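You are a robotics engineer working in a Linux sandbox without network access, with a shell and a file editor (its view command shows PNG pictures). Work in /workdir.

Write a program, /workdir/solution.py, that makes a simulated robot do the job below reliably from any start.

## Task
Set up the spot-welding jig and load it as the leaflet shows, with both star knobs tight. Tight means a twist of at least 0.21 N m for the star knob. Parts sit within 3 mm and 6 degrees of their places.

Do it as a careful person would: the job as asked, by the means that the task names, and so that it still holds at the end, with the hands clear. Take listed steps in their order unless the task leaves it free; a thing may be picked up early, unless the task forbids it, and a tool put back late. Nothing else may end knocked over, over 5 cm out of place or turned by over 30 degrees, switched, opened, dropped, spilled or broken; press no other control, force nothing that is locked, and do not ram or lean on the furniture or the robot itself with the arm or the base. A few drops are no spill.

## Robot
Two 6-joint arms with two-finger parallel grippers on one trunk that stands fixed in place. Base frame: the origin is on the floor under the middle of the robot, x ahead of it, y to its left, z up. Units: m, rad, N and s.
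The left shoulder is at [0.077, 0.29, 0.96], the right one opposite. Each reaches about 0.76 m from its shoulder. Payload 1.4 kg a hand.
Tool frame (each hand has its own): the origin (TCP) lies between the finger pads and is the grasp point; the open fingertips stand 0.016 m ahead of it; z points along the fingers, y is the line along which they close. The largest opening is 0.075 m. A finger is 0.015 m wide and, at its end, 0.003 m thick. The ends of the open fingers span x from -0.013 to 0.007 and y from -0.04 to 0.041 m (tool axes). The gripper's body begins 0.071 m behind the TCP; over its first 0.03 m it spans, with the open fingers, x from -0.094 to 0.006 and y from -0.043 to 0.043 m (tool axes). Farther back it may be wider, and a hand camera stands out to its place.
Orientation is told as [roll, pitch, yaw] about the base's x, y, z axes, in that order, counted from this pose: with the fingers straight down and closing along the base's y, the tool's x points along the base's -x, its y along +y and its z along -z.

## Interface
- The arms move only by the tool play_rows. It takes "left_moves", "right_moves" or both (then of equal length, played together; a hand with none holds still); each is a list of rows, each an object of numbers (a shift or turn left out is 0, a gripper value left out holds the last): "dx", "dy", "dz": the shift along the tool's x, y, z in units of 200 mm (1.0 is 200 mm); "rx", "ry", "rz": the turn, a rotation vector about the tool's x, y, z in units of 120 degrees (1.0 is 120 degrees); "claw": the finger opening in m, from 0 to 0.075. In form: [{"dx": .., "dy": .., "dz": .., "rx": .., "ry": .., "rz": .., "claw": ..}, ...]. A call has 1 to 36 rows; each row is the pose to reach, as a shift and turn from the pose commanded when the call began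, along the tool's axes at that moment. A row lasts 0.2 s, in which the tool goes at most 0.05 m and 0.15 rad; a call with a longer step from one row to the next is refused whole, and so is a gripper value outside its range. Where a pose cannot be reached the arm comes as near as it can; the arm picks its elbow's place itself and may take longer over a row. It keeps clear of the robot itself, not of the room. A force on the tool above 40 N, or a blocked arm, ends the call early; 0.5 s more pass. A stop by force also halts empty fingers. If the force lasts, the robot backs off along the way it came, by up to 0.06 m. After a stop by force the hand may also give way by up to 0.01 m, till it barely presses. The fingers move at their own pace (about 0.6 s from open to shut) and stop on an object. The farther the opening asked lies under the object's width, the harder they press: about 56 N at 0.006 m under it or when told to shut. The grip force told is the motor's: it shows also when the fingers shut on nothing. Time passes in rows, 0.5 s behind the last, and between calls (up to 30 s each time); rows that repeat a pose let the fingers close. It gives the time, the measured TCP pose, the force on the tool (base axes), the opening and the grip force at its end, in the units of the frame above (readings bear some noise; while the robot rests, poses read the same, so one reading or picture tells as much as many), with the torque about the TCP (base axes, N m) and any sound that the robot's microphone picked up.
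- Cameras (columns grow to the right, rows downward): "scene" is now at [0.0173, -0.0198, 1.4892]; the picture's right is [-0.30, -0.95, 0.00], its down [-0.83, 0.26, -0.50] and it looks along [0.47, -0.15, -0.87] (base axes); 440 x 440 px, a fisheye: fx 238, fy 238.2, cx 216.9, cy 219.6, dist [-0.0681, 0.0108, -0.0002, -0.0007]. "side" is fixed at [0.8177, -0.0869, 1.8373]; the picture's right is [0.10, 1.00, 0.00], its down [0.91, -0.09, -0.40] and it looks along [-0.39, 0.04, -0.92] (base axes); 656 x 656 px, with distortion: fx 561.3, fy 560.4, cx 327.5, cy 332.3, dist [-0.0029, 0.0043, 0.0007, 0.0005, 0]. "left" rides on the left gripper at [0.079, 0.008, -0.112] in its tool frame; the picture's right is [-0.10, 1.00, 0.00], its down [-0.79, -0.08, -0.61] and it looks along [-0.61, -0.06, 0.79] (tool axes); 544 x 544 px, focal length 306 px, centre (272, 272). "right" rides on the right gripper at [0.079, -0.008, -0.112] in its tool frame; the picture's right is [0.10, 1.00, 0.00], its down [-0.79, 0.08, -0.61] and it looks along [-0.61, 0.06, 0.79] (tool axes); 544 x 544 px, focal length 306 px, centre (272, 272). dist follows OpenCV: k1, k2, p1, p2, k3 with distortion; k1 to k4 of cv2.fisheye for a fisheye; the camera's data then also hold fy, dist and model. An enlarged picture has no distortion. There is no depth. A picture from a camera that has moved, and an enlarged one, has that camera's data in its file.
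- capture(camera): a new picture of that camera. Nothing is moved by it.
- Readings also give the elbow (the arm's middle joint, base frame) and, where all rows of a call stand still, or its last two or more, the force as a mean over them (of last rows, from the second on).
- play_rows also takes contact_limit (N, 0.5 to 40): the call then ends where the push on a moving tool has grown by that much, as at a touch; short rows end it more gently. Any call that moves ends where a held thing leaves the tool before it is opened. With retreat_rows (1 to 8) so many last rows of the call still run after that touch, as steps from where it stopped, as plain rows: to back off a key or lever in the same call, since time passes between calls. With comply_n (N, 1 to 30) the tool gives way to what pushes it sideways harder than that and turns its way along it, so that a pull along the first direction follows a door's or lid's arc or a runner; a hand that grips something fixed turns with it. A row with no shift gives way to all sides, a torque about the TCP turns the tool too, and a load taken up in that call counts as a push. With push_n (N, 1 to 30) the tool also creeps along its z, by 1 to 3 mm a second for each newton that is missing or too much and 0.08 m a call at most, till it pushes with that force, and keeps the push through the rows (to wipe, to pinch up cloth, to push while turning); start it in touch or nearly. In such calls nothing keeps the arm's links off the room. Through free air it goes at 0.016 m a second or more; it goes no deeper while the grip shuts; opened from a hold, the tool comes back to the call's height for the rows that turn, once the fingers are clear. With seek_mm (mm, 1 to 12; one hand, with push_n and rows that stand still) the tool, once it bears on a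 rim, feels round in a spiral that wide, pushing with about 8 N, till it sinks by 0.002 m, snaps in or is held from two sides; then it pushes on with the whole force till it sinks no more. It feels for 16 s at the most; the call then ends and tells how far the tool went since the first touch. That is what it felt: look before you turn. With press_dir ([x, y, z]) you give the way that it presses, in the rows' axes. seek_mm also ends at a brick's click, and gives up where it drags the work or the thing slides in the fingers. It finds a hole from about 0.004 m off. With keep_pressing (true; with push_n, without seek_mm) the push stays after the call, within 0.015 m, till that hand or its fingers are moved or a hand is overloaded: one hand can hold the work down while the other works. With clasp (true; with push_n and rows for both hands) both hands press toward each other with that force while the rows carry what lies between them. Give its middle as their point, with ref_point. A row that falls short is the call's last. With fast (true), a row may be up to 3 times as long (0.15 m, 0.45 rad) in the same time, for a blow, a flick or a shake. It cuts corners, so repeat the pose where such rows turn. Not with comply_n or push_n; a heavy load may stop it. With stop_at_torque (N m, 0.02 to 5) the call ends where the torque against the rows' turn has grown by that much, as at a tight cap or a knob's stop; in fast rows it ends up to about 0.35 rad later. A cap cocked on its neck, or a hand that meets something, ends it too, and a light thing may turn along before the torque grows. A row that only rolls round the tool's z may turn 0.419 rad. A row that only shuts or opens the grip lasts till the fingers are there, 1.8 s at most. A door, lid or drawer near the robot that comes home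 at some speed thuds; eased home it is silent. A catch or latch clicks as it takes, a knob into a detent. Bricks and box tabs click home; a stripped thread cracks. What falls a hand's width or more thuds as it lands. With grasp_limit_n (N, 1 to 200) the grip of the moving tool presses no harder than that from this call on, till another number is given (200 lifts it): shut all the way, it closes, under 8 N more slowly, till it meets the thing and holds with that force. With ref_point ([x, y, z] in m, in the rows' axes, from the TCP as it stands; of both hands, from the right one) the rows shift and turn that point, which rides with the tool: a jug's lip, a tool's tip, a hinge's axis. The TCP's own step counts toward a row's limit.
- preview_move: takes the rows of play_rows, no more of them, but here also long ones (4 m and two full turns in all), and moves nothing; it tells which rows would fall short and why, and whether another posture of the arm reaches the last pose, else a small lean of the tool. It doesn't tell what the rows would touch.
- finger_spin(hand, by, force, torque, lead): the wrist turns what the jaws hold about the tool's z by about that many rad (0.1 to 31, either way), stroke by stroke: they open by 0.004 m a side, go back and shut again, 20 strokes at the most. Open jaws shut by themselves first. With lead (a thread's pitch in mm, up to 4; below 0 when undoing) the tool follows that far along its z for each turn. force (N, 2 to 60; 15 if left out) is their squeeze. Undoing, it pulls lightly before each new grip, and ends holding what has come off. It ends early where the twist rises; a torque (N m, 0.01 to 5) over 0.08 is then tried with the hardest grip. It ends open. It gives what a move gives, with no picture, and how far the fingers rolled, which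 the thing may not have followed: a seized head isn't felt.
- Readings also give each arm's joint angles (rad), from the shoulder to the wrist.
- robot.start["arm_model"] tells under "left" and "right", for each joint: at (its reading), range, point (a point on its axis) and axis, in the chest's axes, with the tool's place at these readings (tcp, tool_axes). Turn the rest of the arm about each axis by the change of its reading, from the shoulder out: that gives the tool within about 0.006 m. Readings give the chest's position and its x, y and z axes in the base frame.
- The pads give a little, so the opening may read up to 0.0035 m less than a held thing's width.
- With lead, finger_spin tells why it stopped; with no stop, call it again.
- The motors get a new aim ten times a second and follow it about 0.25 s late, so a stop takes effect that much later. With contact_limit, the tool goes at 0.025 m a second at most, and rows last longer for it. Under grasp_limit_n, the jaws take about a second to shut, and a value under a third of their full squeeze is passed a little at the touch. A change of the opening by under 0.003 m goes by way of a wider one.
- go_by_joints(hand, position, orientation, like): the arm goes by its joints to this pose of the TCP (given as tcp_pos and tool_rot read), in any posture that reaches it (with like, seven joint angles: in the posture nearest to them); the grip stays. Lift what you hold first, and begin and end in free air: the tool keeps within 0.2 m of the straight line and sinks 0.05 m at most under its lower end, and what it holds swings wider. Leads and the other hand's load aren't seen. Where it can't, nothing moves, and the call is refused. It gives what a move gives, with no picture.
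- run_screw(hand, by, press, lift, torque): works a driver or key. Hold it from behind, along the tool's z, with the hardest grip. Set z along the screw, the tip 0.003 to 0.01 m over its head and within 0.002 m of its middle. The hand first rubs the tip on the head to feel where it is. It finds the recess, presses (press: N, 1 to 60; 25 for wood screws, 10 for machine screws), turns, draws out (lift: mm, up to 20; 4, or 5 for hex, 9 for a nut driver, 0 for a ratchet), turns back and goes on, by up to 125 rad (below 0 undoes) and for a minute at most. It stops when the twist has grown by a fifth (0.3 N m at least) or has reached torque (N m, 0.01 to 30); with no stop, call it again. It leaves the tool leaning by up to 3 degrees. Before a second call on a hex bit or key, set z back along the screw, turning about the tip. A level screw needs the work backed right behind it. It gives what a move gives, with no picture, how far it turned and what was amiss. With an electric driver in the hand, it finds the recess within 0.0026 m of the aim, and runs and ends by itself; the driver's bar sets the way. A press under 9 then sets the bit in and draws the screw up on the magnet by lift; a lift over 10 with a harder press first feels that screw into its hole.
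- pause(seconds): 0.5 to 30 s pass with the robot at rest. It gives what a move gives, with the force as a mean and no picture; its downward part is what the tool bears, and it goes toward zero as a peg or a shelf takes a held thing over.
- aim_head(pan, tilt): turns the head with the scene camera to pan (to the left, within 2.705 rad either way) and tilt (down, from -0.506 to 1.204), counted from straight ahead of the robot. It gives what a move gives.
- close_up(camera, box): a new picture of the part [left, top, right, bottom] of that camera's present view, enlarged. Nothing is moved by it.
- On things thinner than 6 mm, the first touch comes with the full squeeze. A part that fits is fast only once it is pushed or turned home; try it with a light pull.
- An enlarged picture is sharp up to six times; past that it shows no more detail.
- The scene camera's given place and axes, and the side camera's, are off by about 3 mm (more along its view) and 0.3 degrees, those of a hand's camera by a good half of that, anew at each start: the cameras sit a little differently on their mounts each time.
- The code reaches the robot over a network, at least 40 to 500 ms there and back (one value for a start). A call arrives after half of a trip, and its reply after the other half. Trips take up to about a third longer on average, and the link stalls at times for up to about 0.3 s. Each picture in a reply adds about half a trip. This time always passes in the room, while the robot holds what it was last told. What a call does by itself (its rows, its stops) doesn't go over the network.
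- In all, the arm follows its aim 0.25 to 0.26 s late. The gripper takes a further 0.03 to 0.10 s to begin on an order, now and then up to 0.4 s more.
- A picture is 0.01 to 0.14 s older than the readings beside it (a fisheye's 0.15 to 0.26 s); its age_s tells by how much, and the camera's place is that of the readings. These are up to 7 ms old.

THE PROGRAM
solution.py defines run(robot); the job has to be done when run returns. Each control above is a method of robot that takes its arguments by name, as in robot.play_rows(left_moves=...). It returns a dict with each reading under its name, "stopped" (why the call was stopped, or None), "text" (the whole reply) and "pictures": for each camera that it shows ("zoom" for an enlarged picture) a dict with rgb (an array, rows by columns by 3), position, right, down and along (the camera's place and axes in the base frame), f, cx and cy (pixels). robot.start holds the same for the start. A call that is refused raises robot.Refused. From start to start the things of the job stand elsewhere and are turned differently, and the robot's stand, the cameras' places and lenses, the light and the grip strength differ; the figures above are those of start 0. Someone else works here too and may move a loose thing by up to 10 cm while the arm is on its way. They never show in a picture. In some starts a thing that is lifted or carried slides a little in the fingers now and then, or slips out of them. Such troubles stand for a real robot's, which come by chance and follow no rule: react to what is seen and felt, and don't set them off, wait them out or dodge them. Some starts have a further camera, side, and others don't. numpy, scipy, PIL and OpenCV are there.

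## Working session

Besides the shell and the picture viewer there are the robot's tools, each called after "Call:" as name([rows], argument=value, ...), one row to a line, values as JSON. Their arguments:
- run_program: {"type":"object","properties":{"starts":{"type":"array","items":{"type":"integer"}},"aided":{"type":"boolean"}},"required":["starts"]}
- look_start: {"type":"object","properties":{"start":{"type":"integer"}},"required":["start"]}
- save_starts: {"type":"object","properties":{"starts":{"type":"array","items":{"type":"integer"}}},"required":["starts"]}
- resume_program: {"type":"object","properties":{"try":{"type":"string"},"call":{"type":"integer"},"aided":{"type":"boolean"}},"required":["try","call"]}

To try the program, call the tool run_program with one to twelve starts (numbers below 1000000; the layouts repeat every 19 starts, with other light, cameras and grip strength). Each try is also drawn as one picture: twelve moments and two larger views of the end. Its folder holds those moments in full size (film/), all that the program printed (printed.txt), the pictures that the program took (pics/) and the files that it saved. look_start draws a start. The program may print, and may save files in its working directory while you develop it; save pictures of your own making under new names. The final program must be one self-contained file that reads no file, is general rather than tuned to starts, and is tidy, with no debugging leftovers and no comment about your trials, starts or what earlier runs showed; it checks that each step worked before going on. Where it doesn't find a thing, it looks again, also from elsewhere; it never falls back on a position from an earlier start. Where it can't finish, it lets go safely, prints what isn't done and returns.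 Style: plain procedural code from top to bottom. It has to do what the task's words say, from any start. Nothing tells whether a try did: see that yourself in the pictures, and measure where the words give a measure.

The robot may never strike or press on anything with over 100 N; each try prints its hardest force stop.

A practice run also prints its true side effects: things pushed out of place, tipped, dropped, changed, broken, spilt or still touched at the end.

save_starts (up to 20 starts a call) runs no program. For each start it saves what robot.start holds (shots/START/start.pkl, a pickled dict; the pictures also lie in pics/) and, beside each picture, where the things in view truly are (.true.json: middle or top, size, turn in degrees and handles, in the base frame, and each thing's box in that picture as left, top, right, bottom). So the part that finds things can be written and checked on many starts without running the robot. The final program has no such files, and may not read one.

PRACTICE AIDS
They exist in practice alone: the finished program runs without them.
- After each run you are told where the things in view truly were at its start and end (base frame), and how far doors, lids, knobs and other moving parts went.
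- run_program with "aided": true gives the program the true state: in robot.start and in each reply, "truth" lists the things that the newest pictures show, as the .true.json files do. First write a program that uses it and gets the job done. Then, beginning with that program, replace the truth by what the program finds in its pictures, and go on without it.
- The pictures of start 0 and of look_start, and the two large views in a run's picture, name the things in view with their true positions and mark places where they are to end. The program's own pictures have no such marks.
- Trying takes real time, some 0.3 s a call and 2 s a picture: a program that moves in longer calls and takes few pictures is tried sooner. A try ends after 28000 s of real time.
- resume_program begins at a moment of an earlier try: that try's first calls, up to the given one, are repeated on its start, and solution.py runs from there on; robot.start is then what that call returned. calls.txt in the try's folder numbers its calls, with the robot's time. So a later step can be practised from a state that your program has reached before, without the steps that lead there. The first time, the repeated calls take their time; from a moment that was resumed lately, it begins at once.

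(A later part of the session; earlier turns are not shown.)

```bash
cd /workdir; cat src/p1_geom.py; cat src/p3_vision.py
```

```text
"""Sets up the spot-welding jig and loads it as its leaflet shows.

The head camera finds the jig and the loose parts by fitting their known edges. Each arm is
calibrated on the jig's plate. A part goes to its place in one or more hops (it is set down
and taken anew where one grasp or one arm cannot do it), guided by the hand's camera.
Lengths are in m, angles in rad; a pose is a 4 x 4 matrix in the base frame.
"""
import cv2
import numpy as np
from scipy.spatial import ConvexHull
from scipy.spatial.transform import Rotation


class Record:
    """A plain bag of named values."""

    def __init__(self, **values):
        vars(self).update(values)


X, Y, Z = np.eye(3)
MM = 0.001
DEG = np.pi / 180
RANDOM = np.random.default_rng(0)
job = Record()


# ---------------------------------------------------------------- poses

def norm(v):
    return np.linalg.norm(v, axis=-1)


def unit(v):
    return v / (norm(v)[..., None] + 1e-12)


def rot(vector):
    return Rotation.from_rotvec(vector).as_matrix()


def rotvec(R):
    return Rotation.from_matrix(R).as_rotvec()


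def frame(p=(0, 0, 0), R=np.eye(3)):
    p, R = np.asarray(p, float), np.asarray(R, float)
    T = np.zeros(np.broadcast_shapes(p.shape[:-1], R.shape[:-2]) + (4, 4))
    T[..., :3, :3], T[..., :3, 3], T[..., 3, 3] = R, p, 1
    return T


def turn(axis, angle):
    angle = np.asarray(angle, float)
    return frame(R=rot(angle.reshape(-1, 1) * axis).reshape(angle.shape + (3, 3)))


def inv(T):
    R = np.swapaxes(T[..., :3, :3], -1, -2)
    return frame(-(R @ T[..., :3, 3:])[..., 0], R)


def apply(T, points):
    return np.asarray(points) @ np.swapaxes(T[..., :3, :3], -1, -2) + (
        T[:3, 3] if T.ndim == 2 else T[..., None, :3, 3])


def nudge(d):
    d = np.asarray(d, float)
    return frame(d[..., :3], rot(d[..., 3:]))


def offset(A, B):
    """The shift and the turn, in base axes, that take pose B to pose A."""
    R = A[..., :3, :3] @ np.swapaxes(B[..., :3, :3], -1, -2)
    return np.concatenate([A[..., :3, 3] - B[..., :3, 3], rotvec(R)], -1)


def lifted(T, height):
    return frame(Z * height) @ T


def heading(T):
    return np.arctan2(T[1, 0], T[0, 0])


def wrapped(angle, period=2 * np.pi):
    return (angle + period / 2) % period - period / 2


# ---------------------------------------------------------------- fitting shapes to pictures

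def camera_pose(picture):
    axes = np.array([picture["right"], picture["down"], picture["along"]]).T
    return frame(picture["position"], rot(rotvec(axes)))


def make_view(picture, pose, hidden=()):
    """A picture with its camera's pose and the solids that block its view."""
    image = np.sqrt(picture["rgb"].astype(np.float32) + 8) * 16
    return Record(T=pose, f=picture["f"], centre=np.array([picture["cx"], picture["cy"]]) - 0.5,
                  rgb=picture["rgb"], image=image, soft=cv2.GaussianBlur(image, (0, 0), 0.8),
                  size=np.array(image.shape[1::-1]), hidden=list(hidden), maps={}, zoom=1)


def project(view, points):
    q = apply(inv(view.T), points)
    return view.f * q[..., :2] / np.maximum(q[..., 2:], 1e-3) + view.centre


def on_level(view, pixels, z):
    """Where the rays through these pixels meet the level z."""
    rays = np.c_[(pixels - view.centre) / view.f, np.ones(len(pixels))] @ view.T[:3, :3].T
    return view.T[:3, 3] + rays * ((z - view.T[2, 3]) / np.minimum(rays[:, 2], -0.05))[:, None]


def placed(solids, T):
    return [faces @ inv(T) for faces in solids]


def blocked(points, eye, solids, margin):
    hidden = np.zeros(len(points), bool)
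    for faces in solids:
        a = points @ faces[:, :3].T + faces[:, 3] - margin
        b = faces[:, :3] @ eye + faces[:, 3] - margin
        near = np.flatnonzero(~(a[:, b > 0] > 0).any(1))
        a = a[near]
        t = a / np.where(np.abs(a - b) < 1e-12, 1e-12, a - b)
        hidden[near] |= np.where(a > 0, t, 0).max(1) < np.where(b > 0, t, 1).min(1)
    return hidden


def in_sight(sh, T, view, points, hidden):
    """Which of these points of the shape the view shows."""
    world = apply(T, points)
    pixels = project(view, world)
    seen = ((pixels > 3) & (pixels < view.size - 4)).all(1)
    seen[seen] = ~blocked(points[seen], apply(inv(T), view.T[:3, 3]), sh.solids, -0.3 * MM)
    seen[seen] = ~blocked(world[seen], view.T[:3, 3], hidden, -0.3 * MM)
    seen[seen] = ~blocked(world[seen], view.T[:3, 3], view.hidden, 0.5 * MM)
    return seen


def outline(sh, T, view, hidden=()):
    """The edge points of the shape that the view shows, in the shape's own frame."""
    eye = apply(inv(T), view.T[:3, 3])
    edges = [sh.edges]
    for x, y, r, z0, z1 in sh.rods:
        d = eye[:2] / MM - (x, y)
        for side in (-1, 1) if norm(d) > 1.2 * r else ():
            a = np.arctan2(d[1], d[0]) + side * np.arccos(r / norm(d))
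            p = (x + r * np.cos(a), y + r * np.sin(a))
            edges.append(line((*p, z0), (*p, z1), 2) * np.r_[[MM] * 3, [1] * 7])
    edges = np.vstack(edges)
    edges = edges[((eye - edges[:, :3]) * edges[:, 7:]).sum(1) >= 0]
    return edges[in_sight(sh, T, view, edges[:, :3], hidden)]


def doubt(across, height, tilt, yaw):
    """Standard errors of a pose, from mm and degrees."""
    return np.array([across * MM, across * MM, height * MM, tilt * DEG, tilt * DEG, yaw * DEG])


def edge_maps(view, shrink):
    """How near each pixel of the shrunk picture is to an edge, for eight directions."""
    if shrink not in view.maps:
        size = np.rint(view.size / shrink).astype(int).tolist()
        image = cv2.GaussianBlur(cv2.resize(view.image, size, interpolation=cv2.INTER_AREA), (0, 0), 0.7)
        gx, gy = cv2.Sobel(image, cv2.CV_32F, 1, 0) / 8, cv2.Sobel(image, cv2.CV_32F, 0, 1) / 8
        xx, xy, yy = (cv2.transform(g, np.full((1, 3), 1 / 3)) for g in (gx * gx, gx * gy, gy * gy))
        angles = np.arange(8) * np.pi / 8
        maps = np.array([np.sqrt(np.abs(xx * c * c + xy * (2 * c * s) + yy * s * s))
                         for c, s in zip(np.cos(angles).tolist(), np.sin(angles).tolist())])
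        maps = np.maximum(maps - np.roll(maps, 4, 0), 0)
        maps = [cv2.GaussianBlur(m / (m + 4), (0, 0), 0.8) for m in maps]
        view.maps[shrink] = np.pad([m - 0.6 * cv2.blur(m, (15, 15)) for m in maps], ((0, 0), (1, 1), (1, 1)))
    return view.maps[shrink]


def match(edges, poses, view, shrink, most=200):
    """For each pose, how well the edges lie on edges of the picture."""
    if len(edges) < 8:
        return np.zeros(len(poses))
    edges = edges[np.linspace(0, len(edges) - 1, min(most, len(edges))).astype(int)].astype(np.float32)
    maps = edge_maps(view, shrink)
    A = (inv(view.T) @ poses).astype(np.float32)
    q, d = ((A[:, :3, :3].reshape(-1, 3) @ e.T).reshape(len(A), 3, -1) for e in (edges[:, :3], edges[:, 3:6]))
    q += A[:, :3, 3:]
    u, v = q[:, 0] / q[:, 2], q[:, 1] / q[:, 2]
    way = np.rint(np.arctan2(d[:, 0] - u * d[:, 2], v * d[:, 2] - d[:, 1]) * (8 / np.pi)).astype(int) % 8
    col, row = (((w * view.f + (c + 0.5)) * ((n - 2) / size) + 1).clip(0, n - 1).astype(int)
                for w, c, n, size in zip((u, v), view.centre.tolist(), maps.shape[:0:-1], view.size.tolist()))
    return maps[way, row, col].mean(1)


def tint(sh, poses, view, colour, hidden):
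    """For each pose, how much of the shape's face has its colour; the first pose tells what shows."""
    skin = sh.skin[in_sight(sh, poses[0], view, sh.skin, hidden)]
    col, row = np.rint(project(view, apply(poses, skin))).clip(0, view.size - 1).astype(int).transpose(2, 0, 1)
    return colour[row, col].sum(1) / (len(skin) + 0.1)


def search(sh, T, views, pivot, sigma, shrinks, hidden=(), tries=1500, colour=None):
    """The best matching pose near T, found coarse to fine; sigma is its doubt about the pivot."""
    sigma = np.maximum(sigma, 1e-7)
    best, spread, found = np.zeros((1, 6)), 1.0, T
    for shrink in shrinks:
        steps = np.vstack([best, best[RANDOM.integers(len(best), size=tries)]
                           + RANDOM.normal(size=(tries, 6)) * sigma * spread])
        poses = pivot @ nudge(steps) @ (inv(pivot) @ T)
        score = np.mean([match(outline(sh, found, view, hidden), poses, view, shrink * view.zoom) for view in views], 0)
        if colour is not None:
            score = score + 0.4 * tint(sh, poses, views[0], colour, hidden)
        order = np.argsort(0.001 * ((steps / sigma) ** 2).sum(1) - score)[:15]
        best, found, spread = steps[order], poses[order[0]], spread * 0.4
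    return found, score[order[0]]


def edge_candidates(view, pixels, normals, dark, reach):
    """Offsets along the normals at which the picture has edges, and their weights."""
    steps = np.arange(-reach - 2, reach + 2.01, 0.5)
    across = np.c_[normals[:, 1], -normals[:, 0]]
    profile = 0
    for aside in (-1.5, 0, 1.5):
        q = ((pixels + aside * across)[:, None] + steps[:, None] * normals[:, None]).astype(np.float32)
        profile = profile + cv2.remap(view.soft, q[..., 0], q[..., 1], cv2.INTER_CUBIC,
                                      borderMode=cv2.BORDER_REPLICATE) / 3
    slope = (profile[:, 3:] - profile[:, :-3]) / 1.5
    g = np.sqrt((slope ** 2).mean(2)) * np.where(slope.mean(2) * dark[:, None] < 0, 0.4, 1)
    left, mid, right = g[:, :-2], g[:, 1:-1], g[:, 2:]
    peak = (mid >= left) & (mid > right)
    where = steps[1:-4] + 0.75 + peak * 0.25 * (right - left) / np.maximum(2 * mid - left - right, 1e-6)
    return where, peak * mid ** 2 / (mid ** 2 + 4) * mid / (g.max(1, keepdims=True) + 1e-6)


def refine(items, T, views, pivot, sigma, start=None, hidden=(), reaches=(5, 3, 2)):
    """Fits a rigid group of (shape, place in the group) to the views' edges; T is the prior pose."""
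    sigma = np.maximum(sigma, 1e-7)
    fit = Record(T=T if start is None else start, share=0.0, count=0, info=np.zeros((6, 6)))
    for reach in reaches:
        rows = []
        for i, (sh, place) in enumerate(items):
            pose = fit.T @ place
            others = [s for j, (o, p) in enumerate(items) if j != i for s in placed(o.solids, fit.T @ p)]
            for view in views:
                edges = outline(sh, pose, view, others + list(hidden))
                if len(edges) == 0:
                    continue
                points = apply(pose, edges[:, :3])
                pixels = project(view, points)
                along = unit(project(view, points + 1e-4 * edges[:, 3:6] @ pose[:3, :3].T) - pixels)
                normals = np.c_[-along[:, 1], along[:, 0]]
                q = apply(inv(view.T), points)
                a = np.c_[normals, -(normals * q[:, :2]).sum(1) / q[:, 2]] * view.f / q[:, 2:]
                a = a @ view.T[:3, :3].T @ pivot[:3, :3]
                rows.append((np.c_[a, np.cross(apply(inv(pivot), points), a)],
                             *edge_candidates(view, pixels, normals, edges[:, 6], reach)))
        if not rows:
            break
        J, where, weight = (np.vstack(column) for column in zip(*rows))
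        so_far = offset(inv(pivot) @ fit.T @ inv(T) @ pivot, np.eye(4))
        step = np.zeros(6)
        for width in np.geomspace(0.6 * reach, max(0.7, 0.25 * reach), 5):
            w = weight * np.exp(-0.5 * ((where - (J @ step)[:, None]) / width) ** 2)
            trust = w.sum(1) / (w.sum(1) + 0.15)
            target = (w * where).sum(1) / (w.sum(1) + 1e-9)
            weighted = J.T * trust / (2 * max(width, 0.8)) ** 2
            fit.info = weighted @ J
            step = np.linalg.solve(fit.info + np.diag(sigma ** -2.0), weighted @ target - so_far / sigma ** 2)
        fit.T = pivot @ nudge(step) @ inv(pivot) @ fit.T
        fit.share, fit.count = float((trust > 0.45).mean()), len(J)
    return fit
```

```bash
cd /workdir; cat src/p5_survey.py; cat dev/debug.py
```

```text
# ---------------------------------------------------------------- finding the things on the table

COUNTS = {"holder": 1, "panel": 1, "channel": 2, "strap": 2, "gold": 4, "copper": 2, "black": 2, "knob": 2}
ON_SIDE = turn(Y, np.pi / 2)
RESTS = {kind: [np.eye(4)] + [ON_SIDE] * (kind in POSTS) for kind in COUNTS}
CELL = 2 * MM
MAP_SIZE = np.array([500, 1000])
MAP_CORNER = np.array([0.0, -1.0])
TALL = 0.3


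def stitched(tiles, f=700.0, size=(1700, 440)):
    """One picture from enlarged parts of a view, which differ in exposure."""
    total, weights = np.zeros(size[::-1] + (3,), np.float32), np.full(size[::-1] + (1,), 1e-9, np.float32)
    for tile in tiles:
        s = f / tile["f"]
        M = np.c_[np.eye(2) * s, (np.array(size) - 1) / 2 - s * (np.array([tile["cx"], tile["cy"]]) - 0.5)]
        image = cv2.warpAffine(tile["rgb"].astype(np.float32), M, size, None, cv2.INTER_CUBIC, cv2.BORDER_REPLICATE)
        weight = cv2.warpAffine(np.float32(np.outer(*map(np.hanning, tile["rgb"].shape[:2]))), M, size)[..., None]
        both = (np.minimum(weight, weights) > 1e-4)[..., 0]
        if both.any():
            image *= np.median((total[both] / weights[both] + 1) / (image[both].clip(0) + 1), 0)
        total, weights = total + image * weight, weights + weight
    return {"rgb": (total / weights).clip(0, 255), "f": f, "cx": size[0] / 2, "cy": size[1] / 2}


def overview():
    """The head's view of the whole table, with both arms out of the way."""
    for arm in job.arms:
        park(arm)
    lens, tiles = job.lens, []
    for middle in (0.3, -0.3, 0.9, -0.9):
        a = np.arctan(middle + np.array([-0.318, 0.318]))
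        left, right = (lens["cx"] + lens["f"] * a * np.polyval(np.r_[lens["dist"][::-1], 1], a * a)).tolist()
        box = [left, lens["cy"] - 25, right, lens["cy"] + 25]
        tiles.append(call("close_up", camera="scene", box=box)["pictures"]["zoom"])
    return make_view(stitched(tiles), job.levelling @ camera_pose(tiles[0]))


def find_plate(view):
    """Finds the jig's plate, and turns the head camera's frame so that the plate is level in it."""
    grid = patch(np.arange(0.3, 0.8, 0.008), np.arange(-0.45, 0.45, 0.008), np.arange(-30, 31, 3) * DEG)
    for height, yaw in [(z, a) for a in (0, 60 * DEG, -60 * DEG) for z in (0.76, 0.72, 0.8)]:
        poses = frame(grid * (1, 1, 0) + Z * height) @ turn(Z, grid[:, 2] + yaw)
        face = PLATE.edges[PLATE.edges[:, 2] == 0]
        score = np.concatenate([match(face, chunk, view, 4, 100) for chunk in np.array_split(poses, 40)])
        found = []
        for _ in range(4):
            best = score.argmax()
            score[norm(grid[:, :2] - grid[best, :2]) < 0.03] = -1
            found.append(search(PLATE, poses[best], [view], poses[best], doubt(6, 10, 0, 2), (3, 2, 1, 1)))
        T = max(found, key=lambda pair: pair[1])[0]
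        fit = refine([(PLATE, np.eye(4))], T, [view], T, doubt(10, 10, 0.35, 3))
        if fit.share > 0.8:
            job.plate = frame(fit.T[:3, 3]) @ turn(Z, heading(fit.T))
            job.table = job.plate[2, 3] - PLATE_THICKNESS
            job.levelling = job.plate @ inv(fit.T)
            view.T = job.levelling @ view.T
            return True
    return False


def colour_maps(view):
    """How much each pixel looks like each kind of thing, judged against the table's wood."""
    logs = np.log(cv2.GaussianBlur(view.rgb.astype(np.float32), (0, 0), 0.7) + 12)
    around = apply(job.plate, patch(np.arange(-20, 21), np.arange(-50, 51), 0) * 0.01 - Z * PLATE_THICKNESS)
    col, row = np.rint(project(view, around)).clip(0, view.size - 1).astype(int).T
    warm = logs[row, col][logs[row, col, 0] - logs[row, col, 2] > 0.3]
    logs -= np.median(warm if len(warm) else logs[row, col], 0)
    red, blue, light = logs[..., 0] - logs[..., 1], logs[..., 2] - logs[..., 1], logs[..., 1]
    depth, hue = np.hypot(red, blue), np.arctan2(blue, red) / DEG
    vivid = np.clip((depth - 0.08) / 0.1, 0, 1)
    gold, copper, strap, cool = (vivid * ((hue > a) & (hue < b)) for a, b in ((-150, -54), (-54, -3), (-3, 72), (78, 170)))
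    grey = cool * (depth < 0.6)
    dark = (light < -1.1) & (depth < 0.6) & (gold + copper + strap < 0.9)
    return {"wood": (depth < 0.16) & (light > -0.8), "holder": cool - grey, "gold": gold, "copper": copper,
            "strap": strap * (depth > 0.22), "black": np.maximum(grey * (light < -0.25), dark),
            "knob": np.maximum(grey * (light < 0.05), dark), "panel": grey * (light > -0.6), "channel": grey * (light > -1.3)}


def things(parts):
    return [(PLATE, job.plate)] + [(part.shape, part.T) for part in parts]


def solids_of(items):
    return [faces for sh, T in items for faces in placed(sh.solids, T)]


def centre_of(sh, T):
    return apply(T, Z * sh.middle)


def resting(sh, rest, x, y, yaw, level):
    """The pose of a thing that rests on this level, with its middle over x, y."""
    T = rest @ frame(-Z * sh.middle)
    return frame((x, y, level - apply(T, sh.corners)[:, 2].min())) @ turn(Z, yaw) @ T


def paint(image, pixels, value):
    outer = cv2.convexHull(np.rint(pixels.clip(-5000, 5000) * 8).astype(np.int32))
    cv2.fillConvexPoly(image, outer, value, cv2.LINE_8, 3)


def disc(radius):
    return cv2.getStructuringElement(cv2.MORPH_ELLIPSE, (2 * round(radius) + 1,) * 2)


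def silhouettes(view, items, grow):
    mask = np.zeros(view.size[::-1], np.uint8)
    for sh, T in items:
        for hull in sh.hulls:
            paint(mask, project(view, apply(T, hull)), 1)
    return cv2.dilate(mask, disc(grow))


def cell(points):
    """Row and column of the map's cells under these points."""
    index = np.rint((points[..., :2] - MAP_CORNER) / CELL).clip(0, MAP_SIZE - 1).astype(int)
    return index[..., 0], index[..., 1]


def flattened(view, mask):
    """What the picture's mask tells of each cell of the map, at the table's level."""
    cells = np.float32([(0, 0), (0, 499), (999, 0), (999, 499)])
    pixels = project(view, np.c_[cells[:, ::-1] * CELL + MAP_CORNER, [job.table] * 4])
    M = cv2.getPerspectiveTransform(pixels.astype(np.float32), cells)
    return cv2.warpPerspective(mask.astype(np.uint8), M, (1000, 500), flags=cv2.INTER_NEAREST)


def map_table(view, colours, parts):
    """Maps the table's top, and the heights of whatever isn't one of the known things."""
    wood = cv2.morphologyEx(flattened(view, colours["wood"]), cv2.MORPH_OPEN, disc(2))
    known = flattened(view, silhouettes(view, things(parts), 4))
    labels = cv2.connectedComponents(wood | known)[1]
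    top = np.zeros_like(wood)
    paint(top, np.argwhere((labels == labels[cell(job.plate[:3, 3])]) & (wood > 0))[:, ::-1], 1)
    other, inner, middle = 1 - (wood | known), cv2.erode(top, disc(4)), cell(job.plate[:3, 3])[0]
    other[:middle] &= inner[:middle]
    bulk = cv2.dilate(cv2.morphologyEx(other, cv2.MORPH_OPEN, disc(42)), disc(25)) & other
    bulk = cv2.morphologyEx(bulk, cv2.MORPH_OPEN, disc(12)) & inner
    beside = 1 - cv2.dilate(top, disc(40))
    beside[:top.any(1).argmax()] = 0
    job.top = inner - bulk
    other = cv2.morphologyEx(other & inner, cv2.MORPH_OPEN, disc(3))
    job.strange = np.maximum(other * 0.06, (bulk | beside) * TALL).astype(np.float32)


def examine(kind, T, view, colour, hidden, sigma):
    """Fits one thing near the pose T, and rates the fit from 0 to about 1."""
    sh = SHAPES[kind]
    pivot = frame(centre_of(sh, T))
    T = search(sh, T, [view], pivot, sigma, (2, 1, 1), hidden, 200, colour)[0]
    fit = refine([(sh, np.eye(4))], T, [view], pivot, sigma, hidden=hidden, reaches=(2, 2))
    edges = match(outline(sh, fit.T, view, hidden), fit.T[None], view, 1)[0]
    inside = tint(sh, fit.T[None], view, colour, hidden)[0]
    mask = silhouettes(view, [(sh, fit.T)], 2)
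    ring = cv2.dilate(mask, disc(3)) > mask
    spill = (colour[ring] > 0.95).sum() / (ring.sum() + 1)
    fit.kind = kind
    fit.rating = (1.5 * edges + 0.5) * fit.share * min(inside + 0.3, 1) * min(fit.count / 50, 1) * (1 - min(2 * spill, 0.3))
    return fit


def candidates(kind, view, colour, items, most):
    """Fits of this kind of thing at the places where its colour shows and nothing known explains it."""
    sh, hidden = SHAPES[kind], solids_of(items)
    colour = colour * (1 - silhouettes(view, items, 2))
    size, length = np.sort(np.ptp(sh.corners[:, :2], axis=0))
    span = size * view.f / norm(view.T[:3, 3] - job.plate[:3, 3])
    blurred = cv2.GaussianBlur(colour.astype(np.float32), (0, 0), min(0.35 * span, 20))
    peaks = np.argwhere((blurred > 0.2) & (blurred == cv2.dilate(blurred, np.ones((9, 9)))))
    spots = on_level(view, peaks[np.argsort(-blurred[tuple(peaks.T)]), ::-1], job.table + sh.middle)
    shrinks = np.maximum(np.rint(span / 25 * np.array([1.5, 1])), (2, 1)).clip(1, 4).tolist()
    fits, tried = [], []
    for spot in spots[job.top[cell(spots)] > 0]:
        if len(tried) == most or any(norm(spot - other) < 0.4 * size for other in tried):
            continue
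        tried.append(spot)
        for rest in RESTS[kind]:
            turns = sh.turns if rest[2, 2] > 0.5 else 1
            level = resting(sh, rest, 0, 0, 0, job.table)[2, 3] + (rest[:3, 2] * sh.middle)[2]
            spot = on_level(view, project(view, spot[None]), level)[0]
            starts = [search(sh, resting(sh, rest, *spot[:2], yaw, job.table), [view], frame(spot),
                             doubt(max(length / MM / 7, 5), 0, 0, 8 * (turns > 0)), shrinks, hidden, 150, colour)
                      for yaw in (np.arange(0, 359 / turns, 20) * DEG if turns else [0])]
            for T, _ in sorted(starts, key=lambda pair: -pair[1])[:4]:
                fits.append(examine(kind, T, view, colour, hidden, doubt(2, 0, 0, 5 * (turns > 0))))
    return fits


def overlaps(fit, part):
    points = apply(fit.T, np.vstack([SHAPES[fit.kind].skin * 0.8, Z * SHAPES[fit.kind].middle]))
    faces = planes(apply(part.T, part.shape.corners))
    return ((points @ faces[:, :3].T + faces[:, 3]).max(1) < MM).mean() > 0.15


def new_part(kind, T, rating):
    """A part that has been whole before is in doubt when found anew: it may have fallen any way up."""
    return Record(kind=kind, shape=SHAPES[kind], T=T, rating=rating, seated=False, tight=False, sure=kind not in job.whole)


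def lacking():
    return [kind for kind in COUNTS if sum(part.kind == kind for part in job.parts) < COUNTS[kind]]


def detect(view, colours):
    """Adds to the list of parts those that are lacking and show in this view."""
    for group in (["holder"], ["panel"], ["strap"], ["gold", "copper"], ["black", "knob"], ["channel"]):
        if not set(group) & set(lacking()):
            continue
        fits = [fit for kind in group for fit in candidates(kind, view, colours[kind], things(job.parts), COUNTS[kind] + 4)]
        new = []
        for fit in sorted(fits, key=lambda fit: -fit.rating):
            if fit.rating > 0.55 and not any(overlaps(fit, part) for part in new):
                new.append(new_part(fit.kind, fit.T, fit.rating))
                if fit.kind in lacking():
                    job.parts.append(new[-1])


def changes(view, before):
    """Where an overview differs from an earlier one."""
    ratio = np.log(view.soft / before.soft)
    return np.abs(ratio - np.median(ratio[::4, ::4], (0, 1))).max(2) > 0.07


def reexamine(part, sigma):
    others = things(others_than(part))
    covered = silhouettes(job.view, others, 2) > silhouettes(job.view, [(part.shape, part.T)], 0)
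    return examine(part.kind, part.T, job.view, job.colours[part.kind] * ~covered, solids_of(others), sigma)


def follow(part):
    """Checks in the overview that a part is where it should be; a loose one that isn't there is struck off."""
    fit = reexamine(part, doubt(2, 0, 0, 2 * turnable(part)))
    if part.seated:
        covered = part.kind in POSTS and any(other.kind == "panel" and other.seated for other in job.parts)
        if not covered and fit.count > 40 and (fit.share < 0.6 or norm(offset(fit.T, part.T)[:3]) > 4.5 * MM):
            part.seated = part.sure = False
    elif fit.rating > min(0.7 * part.rating, 0.65) and fit.share > 0.7:
        part.T, part.rating = fit.T, fit.rating
    else:
        job.parts.remove(part)


def survey():
    """Follows the parts in a new overview, finds those that have gone, and maps the table."""
    before, job.view = job.view, overview()
    job.colours, changed = colour_maps(job.view), changes(job.view, before)
    for part in list(job.parts):
        if part is job.handled or changed[silhouettes(job.view, [(part.shape, part.T)], 2) > 0].mean() > 0.03:
            follow(part)
    if lacking():
        map_table(job.view, job.colours, job.parts)
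        detect(job.view, job.colours)
    map_table(job.view, job.colours, job.parts)
    for kind in set(COUNTS) - set(lacking()):
        if all(part.sure for part in job.parts if part.kind == kind):
            job.whole[kind] = job.view
    job.handled = None
    map_heights(job.parts)


def others_than(part):
    return [other for other in job.parts if other is not part]


def turnable(part):
    """Whether a turn about the upright changes how the part looks."""
    return part.shape.turns > 0 or abs(part.T[2, 2]) < 0.7




import os as _os, time as _tm, pickle as _pk, traceback as _tb
np.set_printoptions(precision=2,suppress=True,linewidth=200)
_D=Record(n=0,pics=0,t0=_tm.time(),depth=0,k=0,fit=None,fits=[],calls=[])
_os.makedirs('dbg',exist_ok=True)
def _log(*a):
    with open('log.txt','a') as f: f.write('%4d %5.0f '%(_D.n,job.reply.get('time',0))+' '*_D.depth+' '.join(str(x) for x in a)+'\n')
def _mm(d): return (d*np.r_[[1000]*3,[57.3]*3][:len(d)]).round(1)
def _draw(view,items,tag,hidden=()):
    img=view.rgb[:,:,::-1].astype(np.uint8).copy(); sc=2 if view.size[0]<600 else 1
    img=cv2.resize(img,None,fx=sc,fy=sc,interpolation=cv2.INTER_CUBIC)
    for sh,T in items:
        e=outline(sh,T,view,hidden)
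        for p in ((project(view,apply(T,e[:,:3]))+.5)*sc-.5 if len(e) else ()): cv2.circle(img,(int(p[0]*16),int(p[1]*16)),10,(0,255,0),-1,cv2.LINE_AA,4)
    _D.k+=1; cv2.imwrite('dbg/%04d_%03d_%s.jpg'%(_D.n,_D.k,tag),img,[cv2.IMWRITE_JPEG_QUALITY,80])
def _wrap(name,after=None,before=None,nest=True):
    if name not in globals(): return
    f=globals()[name]
    def g(*a,**k):
        if before: before(*a,**k)
        _D.depth+=nest
        try: r=f(*a,**k)
        finally: _D.depth-=nest
        if after: after(r,*a,**k)
        return r
    globals()[name]=g
def _call(r,name,**k):
    _D.n+=1
    if name in('go_by_joints',) or 'push_n' in k: _log('NOTE',name,[l for l in r['text'].split('\n') if not l.startswith(('left_','right_','chest','head','time','left joints','right joints'))])
    if r.get('stopped'): _log('STOP',name,r['stopped'])
    tx=r.get('text',''); extra=[l for l in tx.split('\n') if any(w in l.lower() for w in('sound','heard','thud','click','crack','short','slip'))]
    if extra: _log('TEXT',' | '.join(extra)[:300])
    _D.calls.append((_D.n,name,k,{a:b for a,b in r.items() if a!='pictures'},{c:{a:b for a,b in p.items() if a!='rgb'} for c,p in r.get('pictures',{}).items()}))
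_wrap('call',_call,nest=False)
def _pl(r,arm,j,claw=None,**k):
    if 'stop_at_torque' in k: _log('stroke',r,_mm(offset(reading(arm),forward(arm,j[-1]))),'z %.1f'%((where(arm)[2,3]-job.plate[2,3])*1000),[(t['centre'],t['yaw']) for t in job.reply.get('truth',[]) if 'knob' in t['name'] and norm(t['centre']-where(arm)[:3,3])<.04],'F',job.reply[arm.name+'_force'],'M',job.reply[arm.name+'_wrist_torque'],'gap %.1f'%(finger_gap(arm)*1000))
_wrap('play',_pl,nest=False)
def _ref(r,items,T,views,pivot,sigma,start=None,hidden=(),**k): _D.fit=r; _D.fits=_D.fits[-20:]+[r]; _D.items=items; _D.hidden=hidden
_wrap('refine',_ref,nest=False)
def _fs(): return 'share %.2f n %d'%(_D.fit.share,_D.fit.count)
def _sj(r,arm,view,load=()):
    P=frame(view.tool[:3,3]); _log('jig',arm.name,None if r is None else _mm(offset(r@inv(job.plate)@P,P)),_fs())
    _draw(view,[(sh,_D.fit.T@p) for sh,p in _D.items],'jig',_D.hidden)
_wrap('sight_jig',_sj)
def _hv(r,arm): _D.hv=r
_wrap('hand_view',_hv,nest=False)
def _sh(T): return 'share %.2f n %d'%next(((f.share,f.count) for f in _D.fits[::-1] if f.T is T),(_D.fit.share,_D.fit.count))
def _bf(r,*a): _D.best=r
_wrap('best_fit',_bf,nest=False)
def _la(r,arm,part,T):
    _log('look',part.kind,None if r is None else _mm(offset(r,T)),_sh(r),'slack %.2f'%joints_for(arm,where(arm))[1]); _draw(_D.hv,[(part.shape,_D.fit.T if r is None else r)],'look',_D.hidden)
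_wrap('look_at',_la)
def _ih(r,part,view,held,*a):
    _log('inhand',None if r is None else _mm(offset(r,held)),_sh(_D.best)); _draw(view,[(part.shape,_D.fit.T if r is None else _D.best)],'hand')
_wrap('in_hand',_ih)
_wrap('settle',lambda r,arm,T,*a:_log('settle',_mm(offset(where(arm),T)),'sag',(arm.sag*1000).round()))
_wrap('press_home',lambda r,arm,T,*a:_log('home',r,_mm(offset(where(arm),T)),'F',job.reply[arm.name+'_force']))
_wrap('set_fingers',lambda r,arm,g,*a:_log('fingers',round(g*1000),'->',round(finger_gap(arm)*1000,1),job.reply[arm.name+'_finger_force']))
def _desc(c):
    T=c.T@c.G; return '%s %s yaw%d p%d s%d'%(c.arm.name,T[:3,3].round(3),round(np.arctan2(-T[0,1],T[1,1])/DEG),round(np.arctan2(-T[2,0],-T[2,2])/DEG),round(np.arcsin(T[2,1])/DEG))
def _co(hop,*a):
    _log('HOP',hop.part.kind,_desc(hop.pick),'->',_desc(hop.put),hop.put.purpose,'odd'*hop.pick.grasp.odd,'cost %.1f'%hop.cost,'w %.0f'%(hop.pick.grasp.width*1000),'real %.0f'%(_tm.time()-_D.t0))
_wrap('carry_out',lambda r,hop,*a:_log('RESULT',hop.part.seated or hop.put.purpose!='seat' and 'staged','tight'*int(hop.part.tight)),_co)
def _ov(r): _D.view=r; r.n=_D.n
_wrap('overview',_ov)
def _sv(r):
    _log('survey lack',lacking(),' '.join('%s%s%.2f'%(q.kind[:3],'?' if not q.sure else '_' if q.T[2,2]<.5 else ':',q.rating) for q in job.parts if not q.seated and (q.rating<.75 or not q.sure)))
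    _draw(_D.view,things(job.parts),'survey')
    st={k:v for k,v in vars(job).items() if k not in('robot','reply','heights','top','strange','parts','arms','view','colours','whole','held','handled')}
    st['whole_n']={k:v.n for k,v in job.whole.items()}; st['view_n']=job.view.n
    st['parts']=[{k:v for k,v in vars(q).items() if k!='shape'} for q in job.parts]; st['arms']=[dict(vars(a)) for a in job.arms]
    st['top']=np.packbits(job.top); st['strange']=cv2.imencode('.png',(job.strange*500).astype(np.uint8))[1]
    _pk.dump(st,open('dbg/state_%04d.pkl'%_D.n,'wb'))
_wrap('survey',_sv)
_wrap('rise',lambda r,arm,h:job.held and _log('rise',r,'sag',(arm.sag*1000).round()))
_wrap('screw_down',lambda r,*a:_log('NOTE screwed',r[1],'z %.1f'%((r[0][2,3]-job.plate[2,3])*1000)))
_wrap('tighten',None,lambda *a:_log('HOP tighten'))
_wrap('set_aside',None,lambda *a:_log('NOTE set aside'))
def _vfa(r,*a): _D.close=r
_wrap('view_from_above',_vfa)
def _id(r,kind,pixel,g):
    best=next((f for f in _D.fits[::-1] if r is not None and norm(f.T[:2,3]-r[:2,3])<1e-9),_D.fit)
    _log('NOTE identify',kind,pixel.round(),None if r is None else (centre_of(SHAPES[kind],r).round(3),'up',r[2,:3].round(2)),'share %.2f n %d'%(best.share,best.count))
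    if _D.close: _draw(_D.close,[(SHAPES[kind],best.T)],'ident')
_wrap('identify',_id)
_wrap('follow',lambda r,p:p.seated and _D.fit.share<.8 and _D.fit.count>40 and _log('audit',p.kind,_fs(),_mm(offset(_D.fit.T,p.T))[:3]))
_wrap('advance',lambda r,st:r or _log('NOTE idle',st.kind))
_run=run
def run(robot):
    try: _run(robot)
    except Exception: _log(_tb.format_exc()); raise
    finally: _log('END real %.0f'%(_tm.time()-_D.t0)); _pk.dump(_D.calls,open('calls.pkl','wb'))
```

```bash
cd /workdir; cat src/p2_shapes.py; cat dev/show.sh dev/sm.sh; cat dev/rr.py; cat mkres.py
```

```text
# ---------------------------------------------------------------- the things' shapes
# An edge is a set of rows: point, direction, dark side (0 if unknown) and the side from which
# it shows (0 if from any). Solids are convex and hide what lies behind them. Rods are upright
# cylinders, whose outline depends on the view. All of these are given in mm.

def line(a, b, step=3, facing=(0, 0, 0)):
    a, b = np.array(a, float), np.array(b, float)
    n = max(2, int(norm(b - a) / step))
    points = a + (b - a) * (np.arange(n)[:, None] + 0.5) / n
    return np.c_[points, np.tile(np.r_[unit(b - a), 0, facing], (n, 1))]


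def circle(x, y, z, r, n=24, dark=0, facing=(0, 0), lobes=0.0):
    a = (np.arange(n) + 0.5) * 2 * np.pi / n
    out, along = np.c_[np.cos(a), np.sin(a), 0 * a], np.c_[-np.sin(a), np.cos(a), 0 * a]
    radius = (r + lobes * np.cos(6 * a))[:, None]
    along = unit(along * radius - out * 6 * lobes * np.sin(6 * a)[:, None])
    side = np.cross(along, Z) * facing[0] + Z * facing[1]
    return np.c_[(x, y, z) + out * radius, along, np.full(n, dark), side]


def rectangle(x0, x1, y0, y1, z, corner=0, step=3):
    return np.vstack([line((x0 + corner, y, z), (x1 - corner, y, z), step) for y in (y0, y1)]
                     + [line((x, y0 + corner, z), (x, y1 - corner, z), step) for x in (x0, x1)])


def box(x0, x1, y0, y1, z0, z1):
    return np.array([(x, y, z) for x in (x0, x1) for y in (y0, y1) for z in (z0, z1)], float)


def drum(x, y, rings, n=16):
    a = np.arange(n) * 2 * np.pi / n
    return np.vstack([np.c_[x + r * np.cos(a), y + r * np.sin(a), np.full(n, z)] for r, z in rings])


def patch(xs, ys, zs):
    return np.stack(np.meshgrid(xs, ys, zs), -1).reshape(-1, 3).astype(float)


def planes(points):
    return np.unique(ConvexHull(points).equations.round(5), axis=0)


def shape(edges, solids, rods=(), skin=(), **facts):
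    edges = np.vstack(edges)
    edges[:, :3] *= MM
    return Record(edges=edges, hulls=[s * MM for s in solids], solids=[planes(s * MM) for s in solids],
                  corners=np.vstack(solids) * MM, rods=rods, skin=np.reshape(skin, (-1, 3)) * MM, **facts)


def post_shape(pin):
    edges = [circle(0, 0, 42, 11.45, 40), circle(0, 0, 41, 12.4, 40, facing=(1, 1)),
             circle(0, 0, 14.6, 12.4, 40), circle(0, 0, 1.3, 8)]
    solids = [drum(0, 0, [(12.4, 14.4), (12.4, 41), (11.45, 42)], 24), drum(0, 0, [(8, 0), (8, 14.4)])]
    rods = [(0, 0, 12.4, 15, 40), (0, 0, 8, 1, 14)]
    if pin:
        edges.append(circle(0, 0, 42, 4, 12))
        solids.append(drum(0, 0, [(4, 42), (4, 48), (1.3, 56)], 12))
        rods.append((0, 0, 4, 42, 48))
    skin = drum(0, 0, [(4, 0), (8, 6), (12.5, 21), (12.5, 28), (12.5, 35), (8, 42)], 12)
    return shape(edges, solids, rods, skin, width=25 * MM, middle=26 * MM, turns=0)


def knob_shape():
    edges = [circle(0, 0, 18, 15.6, 60, lobes=1.3), circle(0, 0, 17.1, 16.3, 60, facing=(1, 1), lobes=1.3),
             circle(0, 0, 7, 16.3, 60, facing=(1, 0), lobes=1.3), circle(0, 0, 18, 4.1, 20, dark=1),
             circle(0, 0, 7, 16.3, 60, facing=(-0.2, -1), lobes=1.3), circle(0, 0, 0, 9, 30, facing=(0, -1)),
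             circle(0, 0, 0, 4.1, 20, dark=-1, facing=(0, -1))]
    solids = [drum(0, 0, [(15.8, 7.3), (15.8, 16.5)], 12), drum(0, 0, [(9, 0), (9, 7.3)], 12)]
    skin = drum(0, 0, [(7, 18), (12, 18), (16, 12), (12, 7.2), (6.5, 0)], 12)
    return shape(edges, solids, [(0, 0, 9, 0, 7)], skin, width=32 * MM, middle=10 * MM, turns=6)


def strap_shape():
    edges = [rectangle(-41, 41, -13, 13, z, corner=4) for z in (0.3, 11.7)]
    for x in (3, 29):
        edges += [circle(x, 0, 12, 5.4, dark=1), circle(x, 0, 11.15, 4.55, dark=1, facing=(-1, 1))]
    skin = np.vstack([patch(np.linspace(-36, 36, 9), (-9, 9), 12), patch((-33, -23, -13, 16), 0, 12)])
    return shape(edges, [box(-41, 41, -13, 13, 0, 11.2)], (), skin, width=26 * MM, middle=6 * MM, turns=1)


def channel_shape():
    edges, solids = [], [box(-62, 62, -17.4, 17.4, 0, 1)]
    for s in (-1, 1):
        edges += [circle(50 * s, 0, 1, 4.8), line((62 * s, -17, 0.8), (62 * s, 17, 0.8)),
                  line((-62, 17.3 * s, 21.6), (62, 17.3 * s, 21.6), 4),
                  line((-62, 17.4 * s, 0), (62, 17.4 * s, 0), 4, facing=Y * s),
                  line((-62, 16.3 * s, 1.2), (62, 16.3 * s, 1.2), 8, facing=-Y * s),
                  line((-62, 17.4 * s, 0), (62, 17.4 * s, 0), 4, facing=-Z), circle(50 * s, 0, 0, 4.8, facing=(0, -1))]
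        edges += [line((x, 17.2 * s, 0), (x, 17.2 * s, 21.6)) for x in (-62, 62)]
        solids.append(box(-62, 62, 16.4 * s, 17.4 * s, 0, 21.6))
    skin = np.vstack([patch(np.linspace(-40, 40, 7), (-10, 0, 10), 1.2), patch((-57, 57), (-11, 11), 1.2),
                      patch(np.linspace(-54, 54, 7), (-17.5, -16.3, 16.3, 17.5), 14), patch(np.linspace(-40, 40, 7), (-9, 9), -0.1)])
    return shape(edges, solids, (), skin, width=35 * MM, middle=7 * MM, turns=2)


def panel_shape():
    edges = [circle(x, y, 1, 4.8) for x in (-50, 50) for y in (-50, 50)]
    for s in (-1, 1):
        edges += [line((-64, y * s, z), (64, y * s, z), 5) for y, z in ((115.9, 0.8), (12.8, 19.3), (13.1, 1.2))]
        edges.append(line((64 * s, -13, 19.3), (64 * s, 13, 19.3)))
        for x in (-64, 64):
            edges += [line((x, 13 * s, 0.8), (x, 116 * s, 0.8), 5), line((x, 12.9 * s, 1), (x, 12.9 * s, 19))]
    solids = [box(-64, 64, -116, 116, 0, 1), box(-64, 64, -12.9, 12.9, 0, 19.3)]
    skin = np.vstack([patch((-57, -30, 0, 30, 57), (-108, -80, -35, 35, 80, 108), 1.2), patch((-50, 0, 50), 0, 19.3)])
    return shape(edges, solids, (), skin, width=26 * MM, middle=3 * MM, turns=2)


def holder_shape():
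    edges = [rectangle(-105, 105, -50, 50, z, corner=8, step=6) for z in (0, 18)]
    skin = patch(np.linspace(-98, 98, 5), (-44, 0, 44), 18)
    return shape(edges, [box(-105, 105, -50, 50, 0, 18)], (), skin, middle=9 * MM, turns=2)


def plate_shape():
    edges = [rectangle(-81.8, 81.8, -177.8, 177.8, 0, corner=8, step=6)]
    edges += [circle(x, y, 0, 4.95, 12, dark=1) for x in (-64, 64) for y in (-160, 160)]
    for x, y, _ in patch((-50, 0, 50), (-100, -50, 0, 50, 100), 0):
        edges += [circle(x, y, 0, 9.08, 20, dark=1), circle(x, y, -1, 8.12, 20, dark=1, facing=(-1, 1))]
    solids, rods = [box(-82, 82, -178, 178, -18, -1)], []
    for s in (-1, 1):
        y0, y1 = sorted((150 * s, 174 * s))
        edges += [rectangle(-13.4, 13.4, y0, y1, z, corner=1) for z in (0, 29.2)]
        edges += [line((x, y, 0), (x, y, 29.2)) for x in (-13.4, 13.4) for y in (y0, y1)]
        edges += [circle(0, 136 * s, 51.6, 3.1, 12), circle(0, 162 * s, 40.8, 2.1, 8)]
        solids += [box(-13.4, 13.4, y0, y1, 0, 29.2), drum(0, 136 * s, [(3.9, 0), (3.9, 50.8), (3.1, 51.6)], 12),
                   drum(0, 162 * s, [(4, 29), (4, 38.8), (2.1, 40.8)], 12)]
        rods += [(0, 136 * s, 3.9, 0, 50), (0, 162 * s, 4.05, 29.2, 38)]
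    return shape(edges, solids, rods)


def finger_points(gap, side):
    """Corners of one finger in the tool's frame, in mm."""
    points = np.array([(-3, 0, 16.5), (6, 0, 16.5), (-3, 3, 16.5), (6, 3, 16.5), (8, 0, 0), (8, 6, 0),
                       (-65, 0, -70), (9, 0, -70), (-65, 28, -70), (9, 28, -70)], float)
    return (points + Y * gap / MM / 2) * (1, side, 1)


def gripper_solids(gap):
    hulls = [box(-100, 8, -90, 90, -200, -69), finger_points(gap, 1), finger_points(gap, -1)]
    return [planes(points * MM) for points in hulls]


PLATE = plate_shape()
PLATE_THICKNESS = 18 * MM
SHAPES = {"gold": post_shape(True), "copper": post_shape(False), "black": post_shape(False),
          "panel": panel_shape(), "channel": channel_shape(), "strap": strap_shape(),
          "knob": knob_shape(), "holder": holder_shape()}
POSTS = ("gold", "copper", "black")


#!/bin/bash
# show.sh RUN START FROM TO
awk -v a=$3 -v b=$4 '$1>=a && $1<=b' /workdir/runs/$(printf %03d $1)_start$2/log.txt | grep -v "go_by_joints\|stroke True" | sed -e 's/; the commanded pose is now the measured one//; s/  */ /g; s/ real [0-9]*$//; s/play_rows stopped //; s/^ *\([0-9]*\) [0-9]*/\1/' | cut -c1-${5:-130}
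#!/bin/bash
# summary of a run's log: hops and anomalies
for s in "${@:2}"; do echo "== $s"; grep -E "HOP|STOP|TEXT|None share|False|END|Error|NOTE" runs/$(printf %03d $1)_start$s/log.txt | grep -v "stroke" | sed -e 's/; the commanded pose is now the measured one//; s/  */ /g; s/left/L/g; s/right/R/g; s/ s0//g; s/ real [0-9]*$//; s/play_rows stopped //' | cut -c1-150; done
import sys,time,pickle,glob,json,os; sys.path.insert(0,'/workdir/dev'); sys.path.insert(0,'/workdir')
from mont import mont
import sol
from sol import *
np.set_printoptions(precision=2,suppress=True,linewidth=170)
class Run:
    def __init__(s,run,start):
        s.dir=glob.glob(f'/workdir/runs/{run:03d}_start{start}')[0]; s.calls=pickle.load(open(s.dir+'/calls.pkl','rb'))
        files=sorted((f for f in glob.glob(s.dir+'/pics/*.png') if not os.path.basename(f).startswith('000')),key=lambda f:int(os.path.basename(f).split('_')[0]))
        s.file={}; it=iter(files)
        for n,name,k,r,p in s.calls:
            if name in('capture','close_up'): s.file[n]=next(it)
        s.by={c[0]:c for c in s.calls}
    def pic(s,n):
        p=dict(list(s.by[n][4].values())[0]); p['rgb']=cv2.imread(s.file[n])[:,:,::-1].copy(); return p
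    def states(s): return sorted(int(f[-8:-4]) for f in glob.glob(s.dir+'/dbg/state_*.pkl'))
    def state(s,n,views=False):
        st=pickle.load(open(s.dir+'/dbg/state_%04d.pkl'%n,'rb')); vars(job).update(st)
        job.parts=[Record(**q,shape=SHAPES[q['kind']]) for q in st['parts']]; job.arms=[Record(**a) for a in st['arms']]
        job.top=np.unpackbits(st['top'])[:500000].reshape(500,1000); job.strange=cv2.imdecode(st['strange'],0).astype(np.float32)/500
        job.reply=[c[3] for c in s.calls if c[0]<=n and 'left_tcp_pos' in c[3]][-1]; vars(job).setdefault('failures',[]); map_heights(job.parts); job.held=job.handled=None
        for q in job.parts: vars(q).setdefault('sure',True); vars(q).setdefault('tight',False)
        if views: job.view=s.overview(n); job.colours=colour_maps(job.view); job.whole={k:s.overview(m) for k,m in st.get('whole_n',{}).items()}
    def overview(s,n):
        n=max(c[0] for c in s.calls if c[0]<=n and c[1]=='close_up' and c[2]['camera']=='scene')
        t=[s.pic(i) for i in range(n-3,n+1)]; return make_view(stitched(t),getattr(job,'levelling',np.eye(4))@camera_pose(t[0]))
    def hand(s,n):
        arm=[a for a in job.arms if a.name==s.by[n][2]['camera']][0]; job.reply=[c[3] for c in s.calls if c[0]<=n and 'left_tcp_pos' in c[3]][-1]
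        job.robot=Record(capture=lambda camera:{'pictures':{camera:s.pic(n)}}); return arm,hand_view(arm)
def draw(view,items,scale=2,img=None,hidden=(),col=(0,255,0)):
    if img is None: img=cv2.resize(view.rgb[:,:,::-1].astype(np.uint8),None,fx=scale,fy=scale,interpolation=cv2.INTER_CUBIC)
    for sh,T in items:
        e=outline(sh,T,view,hidden)
        if len(e):
            for p in (project(view,apply(T,e[:,:3]))+.5)*scale-.5: cv2.circle(img,(int(p[0]*16),int(p[1]*16)),8,col,-1,cv2.LINE_AA,4)
    return img
def desc(c):
    T=c.T@c.G; return '%s %s yaw%d p%d s%d'%(c.arm.name,T[:3,3].round(3),round(np.arctan2(-T[0,1],T[1,1])/DEG),round(np.arctan2(-T[2,0],-T[2,2])/DEG),round(np.arcsin(T[2,1])/DEG))
def row_pose(row): return nudge(np.array([row[k] for k in ('dx','dy','dz','rx','ry','rz')])*np.r_[[.2]*3,[120*DEG]*3])
def trace(R,n0,n1,name=None,full=()):
    R.state(n0)
    for n in range(n0+1,n1+1):
        _,nm,k,r,p=R.by[n]
        if 'left_tcp_pos' in r: job.reply=r
        for arm in job.arms:
            rows=k.get(arm.name+'_moves')
            if rows:
                if n in full: print('   ',' '.join(str((true_pose(arm,solve(arm,arm.aim@row_pose(w))[0],arm.errors)[:3,3]*1000).round().astype(int)) for w in rows))
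                arm.aim=arm.aim@row_pose(rows[-1])
                print(n,len(rows),'aim',(true_pose(arm,aimed(arm),arm.errors)[:3,3]*1000).round(),'miss',offset(reading(arm),arm.aim)*np.r_[[1000]*3,[57.3]*3],'F',r[arm.name+'_force'],'slack %.2f'%solve(arm,arm.aim)[1],'gap %.1f'%(finger_gap(arm)*1000),[(t['centre'],t['yaw']) for t in r.get('truth',[]) if name and name in t['name']],r['stopped'] or '')
                if r['stopped']: arm.aim=reading(arm)
            if nm=='go_by_joints' and k['hand']==arm.name: arm.aim=frame(k['position'],Rotation.from_euler('xyz',k['orientation']).as_matrix())@DOWN
# python3 mkres.py RUN START STATE [extra.py]: solution.py that goes on from a saved survey state (dev only)
import sys,base64,pickle,subprocess,json
run,start,n=map(int,sys.argv[1:4]); d=f'/workdir/runs/{run:03d}_start{start}'
st=pickle.load(open(d+'/dbg/state_%04d.pkl'%n,'rb')); calls=pickle.load(open(d+'/calls.pkl','rb'))
st['reply']={k:v for k,v in [c[3] for c in calls if c[0]<=n and 'left_tcp_pos' in c[3]][-1].items() if k!='truth'}
if 'lens' not in st: st['lens']=json.load(open(d+'/pics/000_scene.json'))
open('/workdir/dev/_res.py','w').write('''
def _restore(robot):
    import base64
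    st=_pk.loads(base64.b64decode(%r)); vars(job).update(st); job.robot=robot; _D.n=%d
    job.parts=[Record(**q,shape=SHAPES[q['kind']]) for q in st['parts']]; job.arms=[Record(**a) for a in st['arms']]
    job.top=np.unpackbits(st['top'])[:500000].reshape(500,1000); job.strange=cv2.imdecode(st['strange'],0).astype(np.float32)/500
    vars(job).setdefault('failures',[]); [vars(a).setdefault('astray',False) for a in job.arms]; map_heights(job.parts)
    job.held=job.handled=None; job.whole={}
    for q in job.parts: vars(q).setdefault('sure',True); vars(q).setdefault('tight',False)
    job.view=overview(); survey()
def _run(robot):
    _restore(robot); _main()
def _main(): work([Record(kind=kind, slots=job.plate @ np.array(slots), depth=depth, tries=0, searches=0) for kind, slots, depth in STEPS])
'''%(base64.b64encode(pickle.dumps(st)),n))
subprocess.run(['python3','/workdir/build.py','/workdir/dev/debug.py','/workdir/dev/_res.py']+sys.argv[4:])
```

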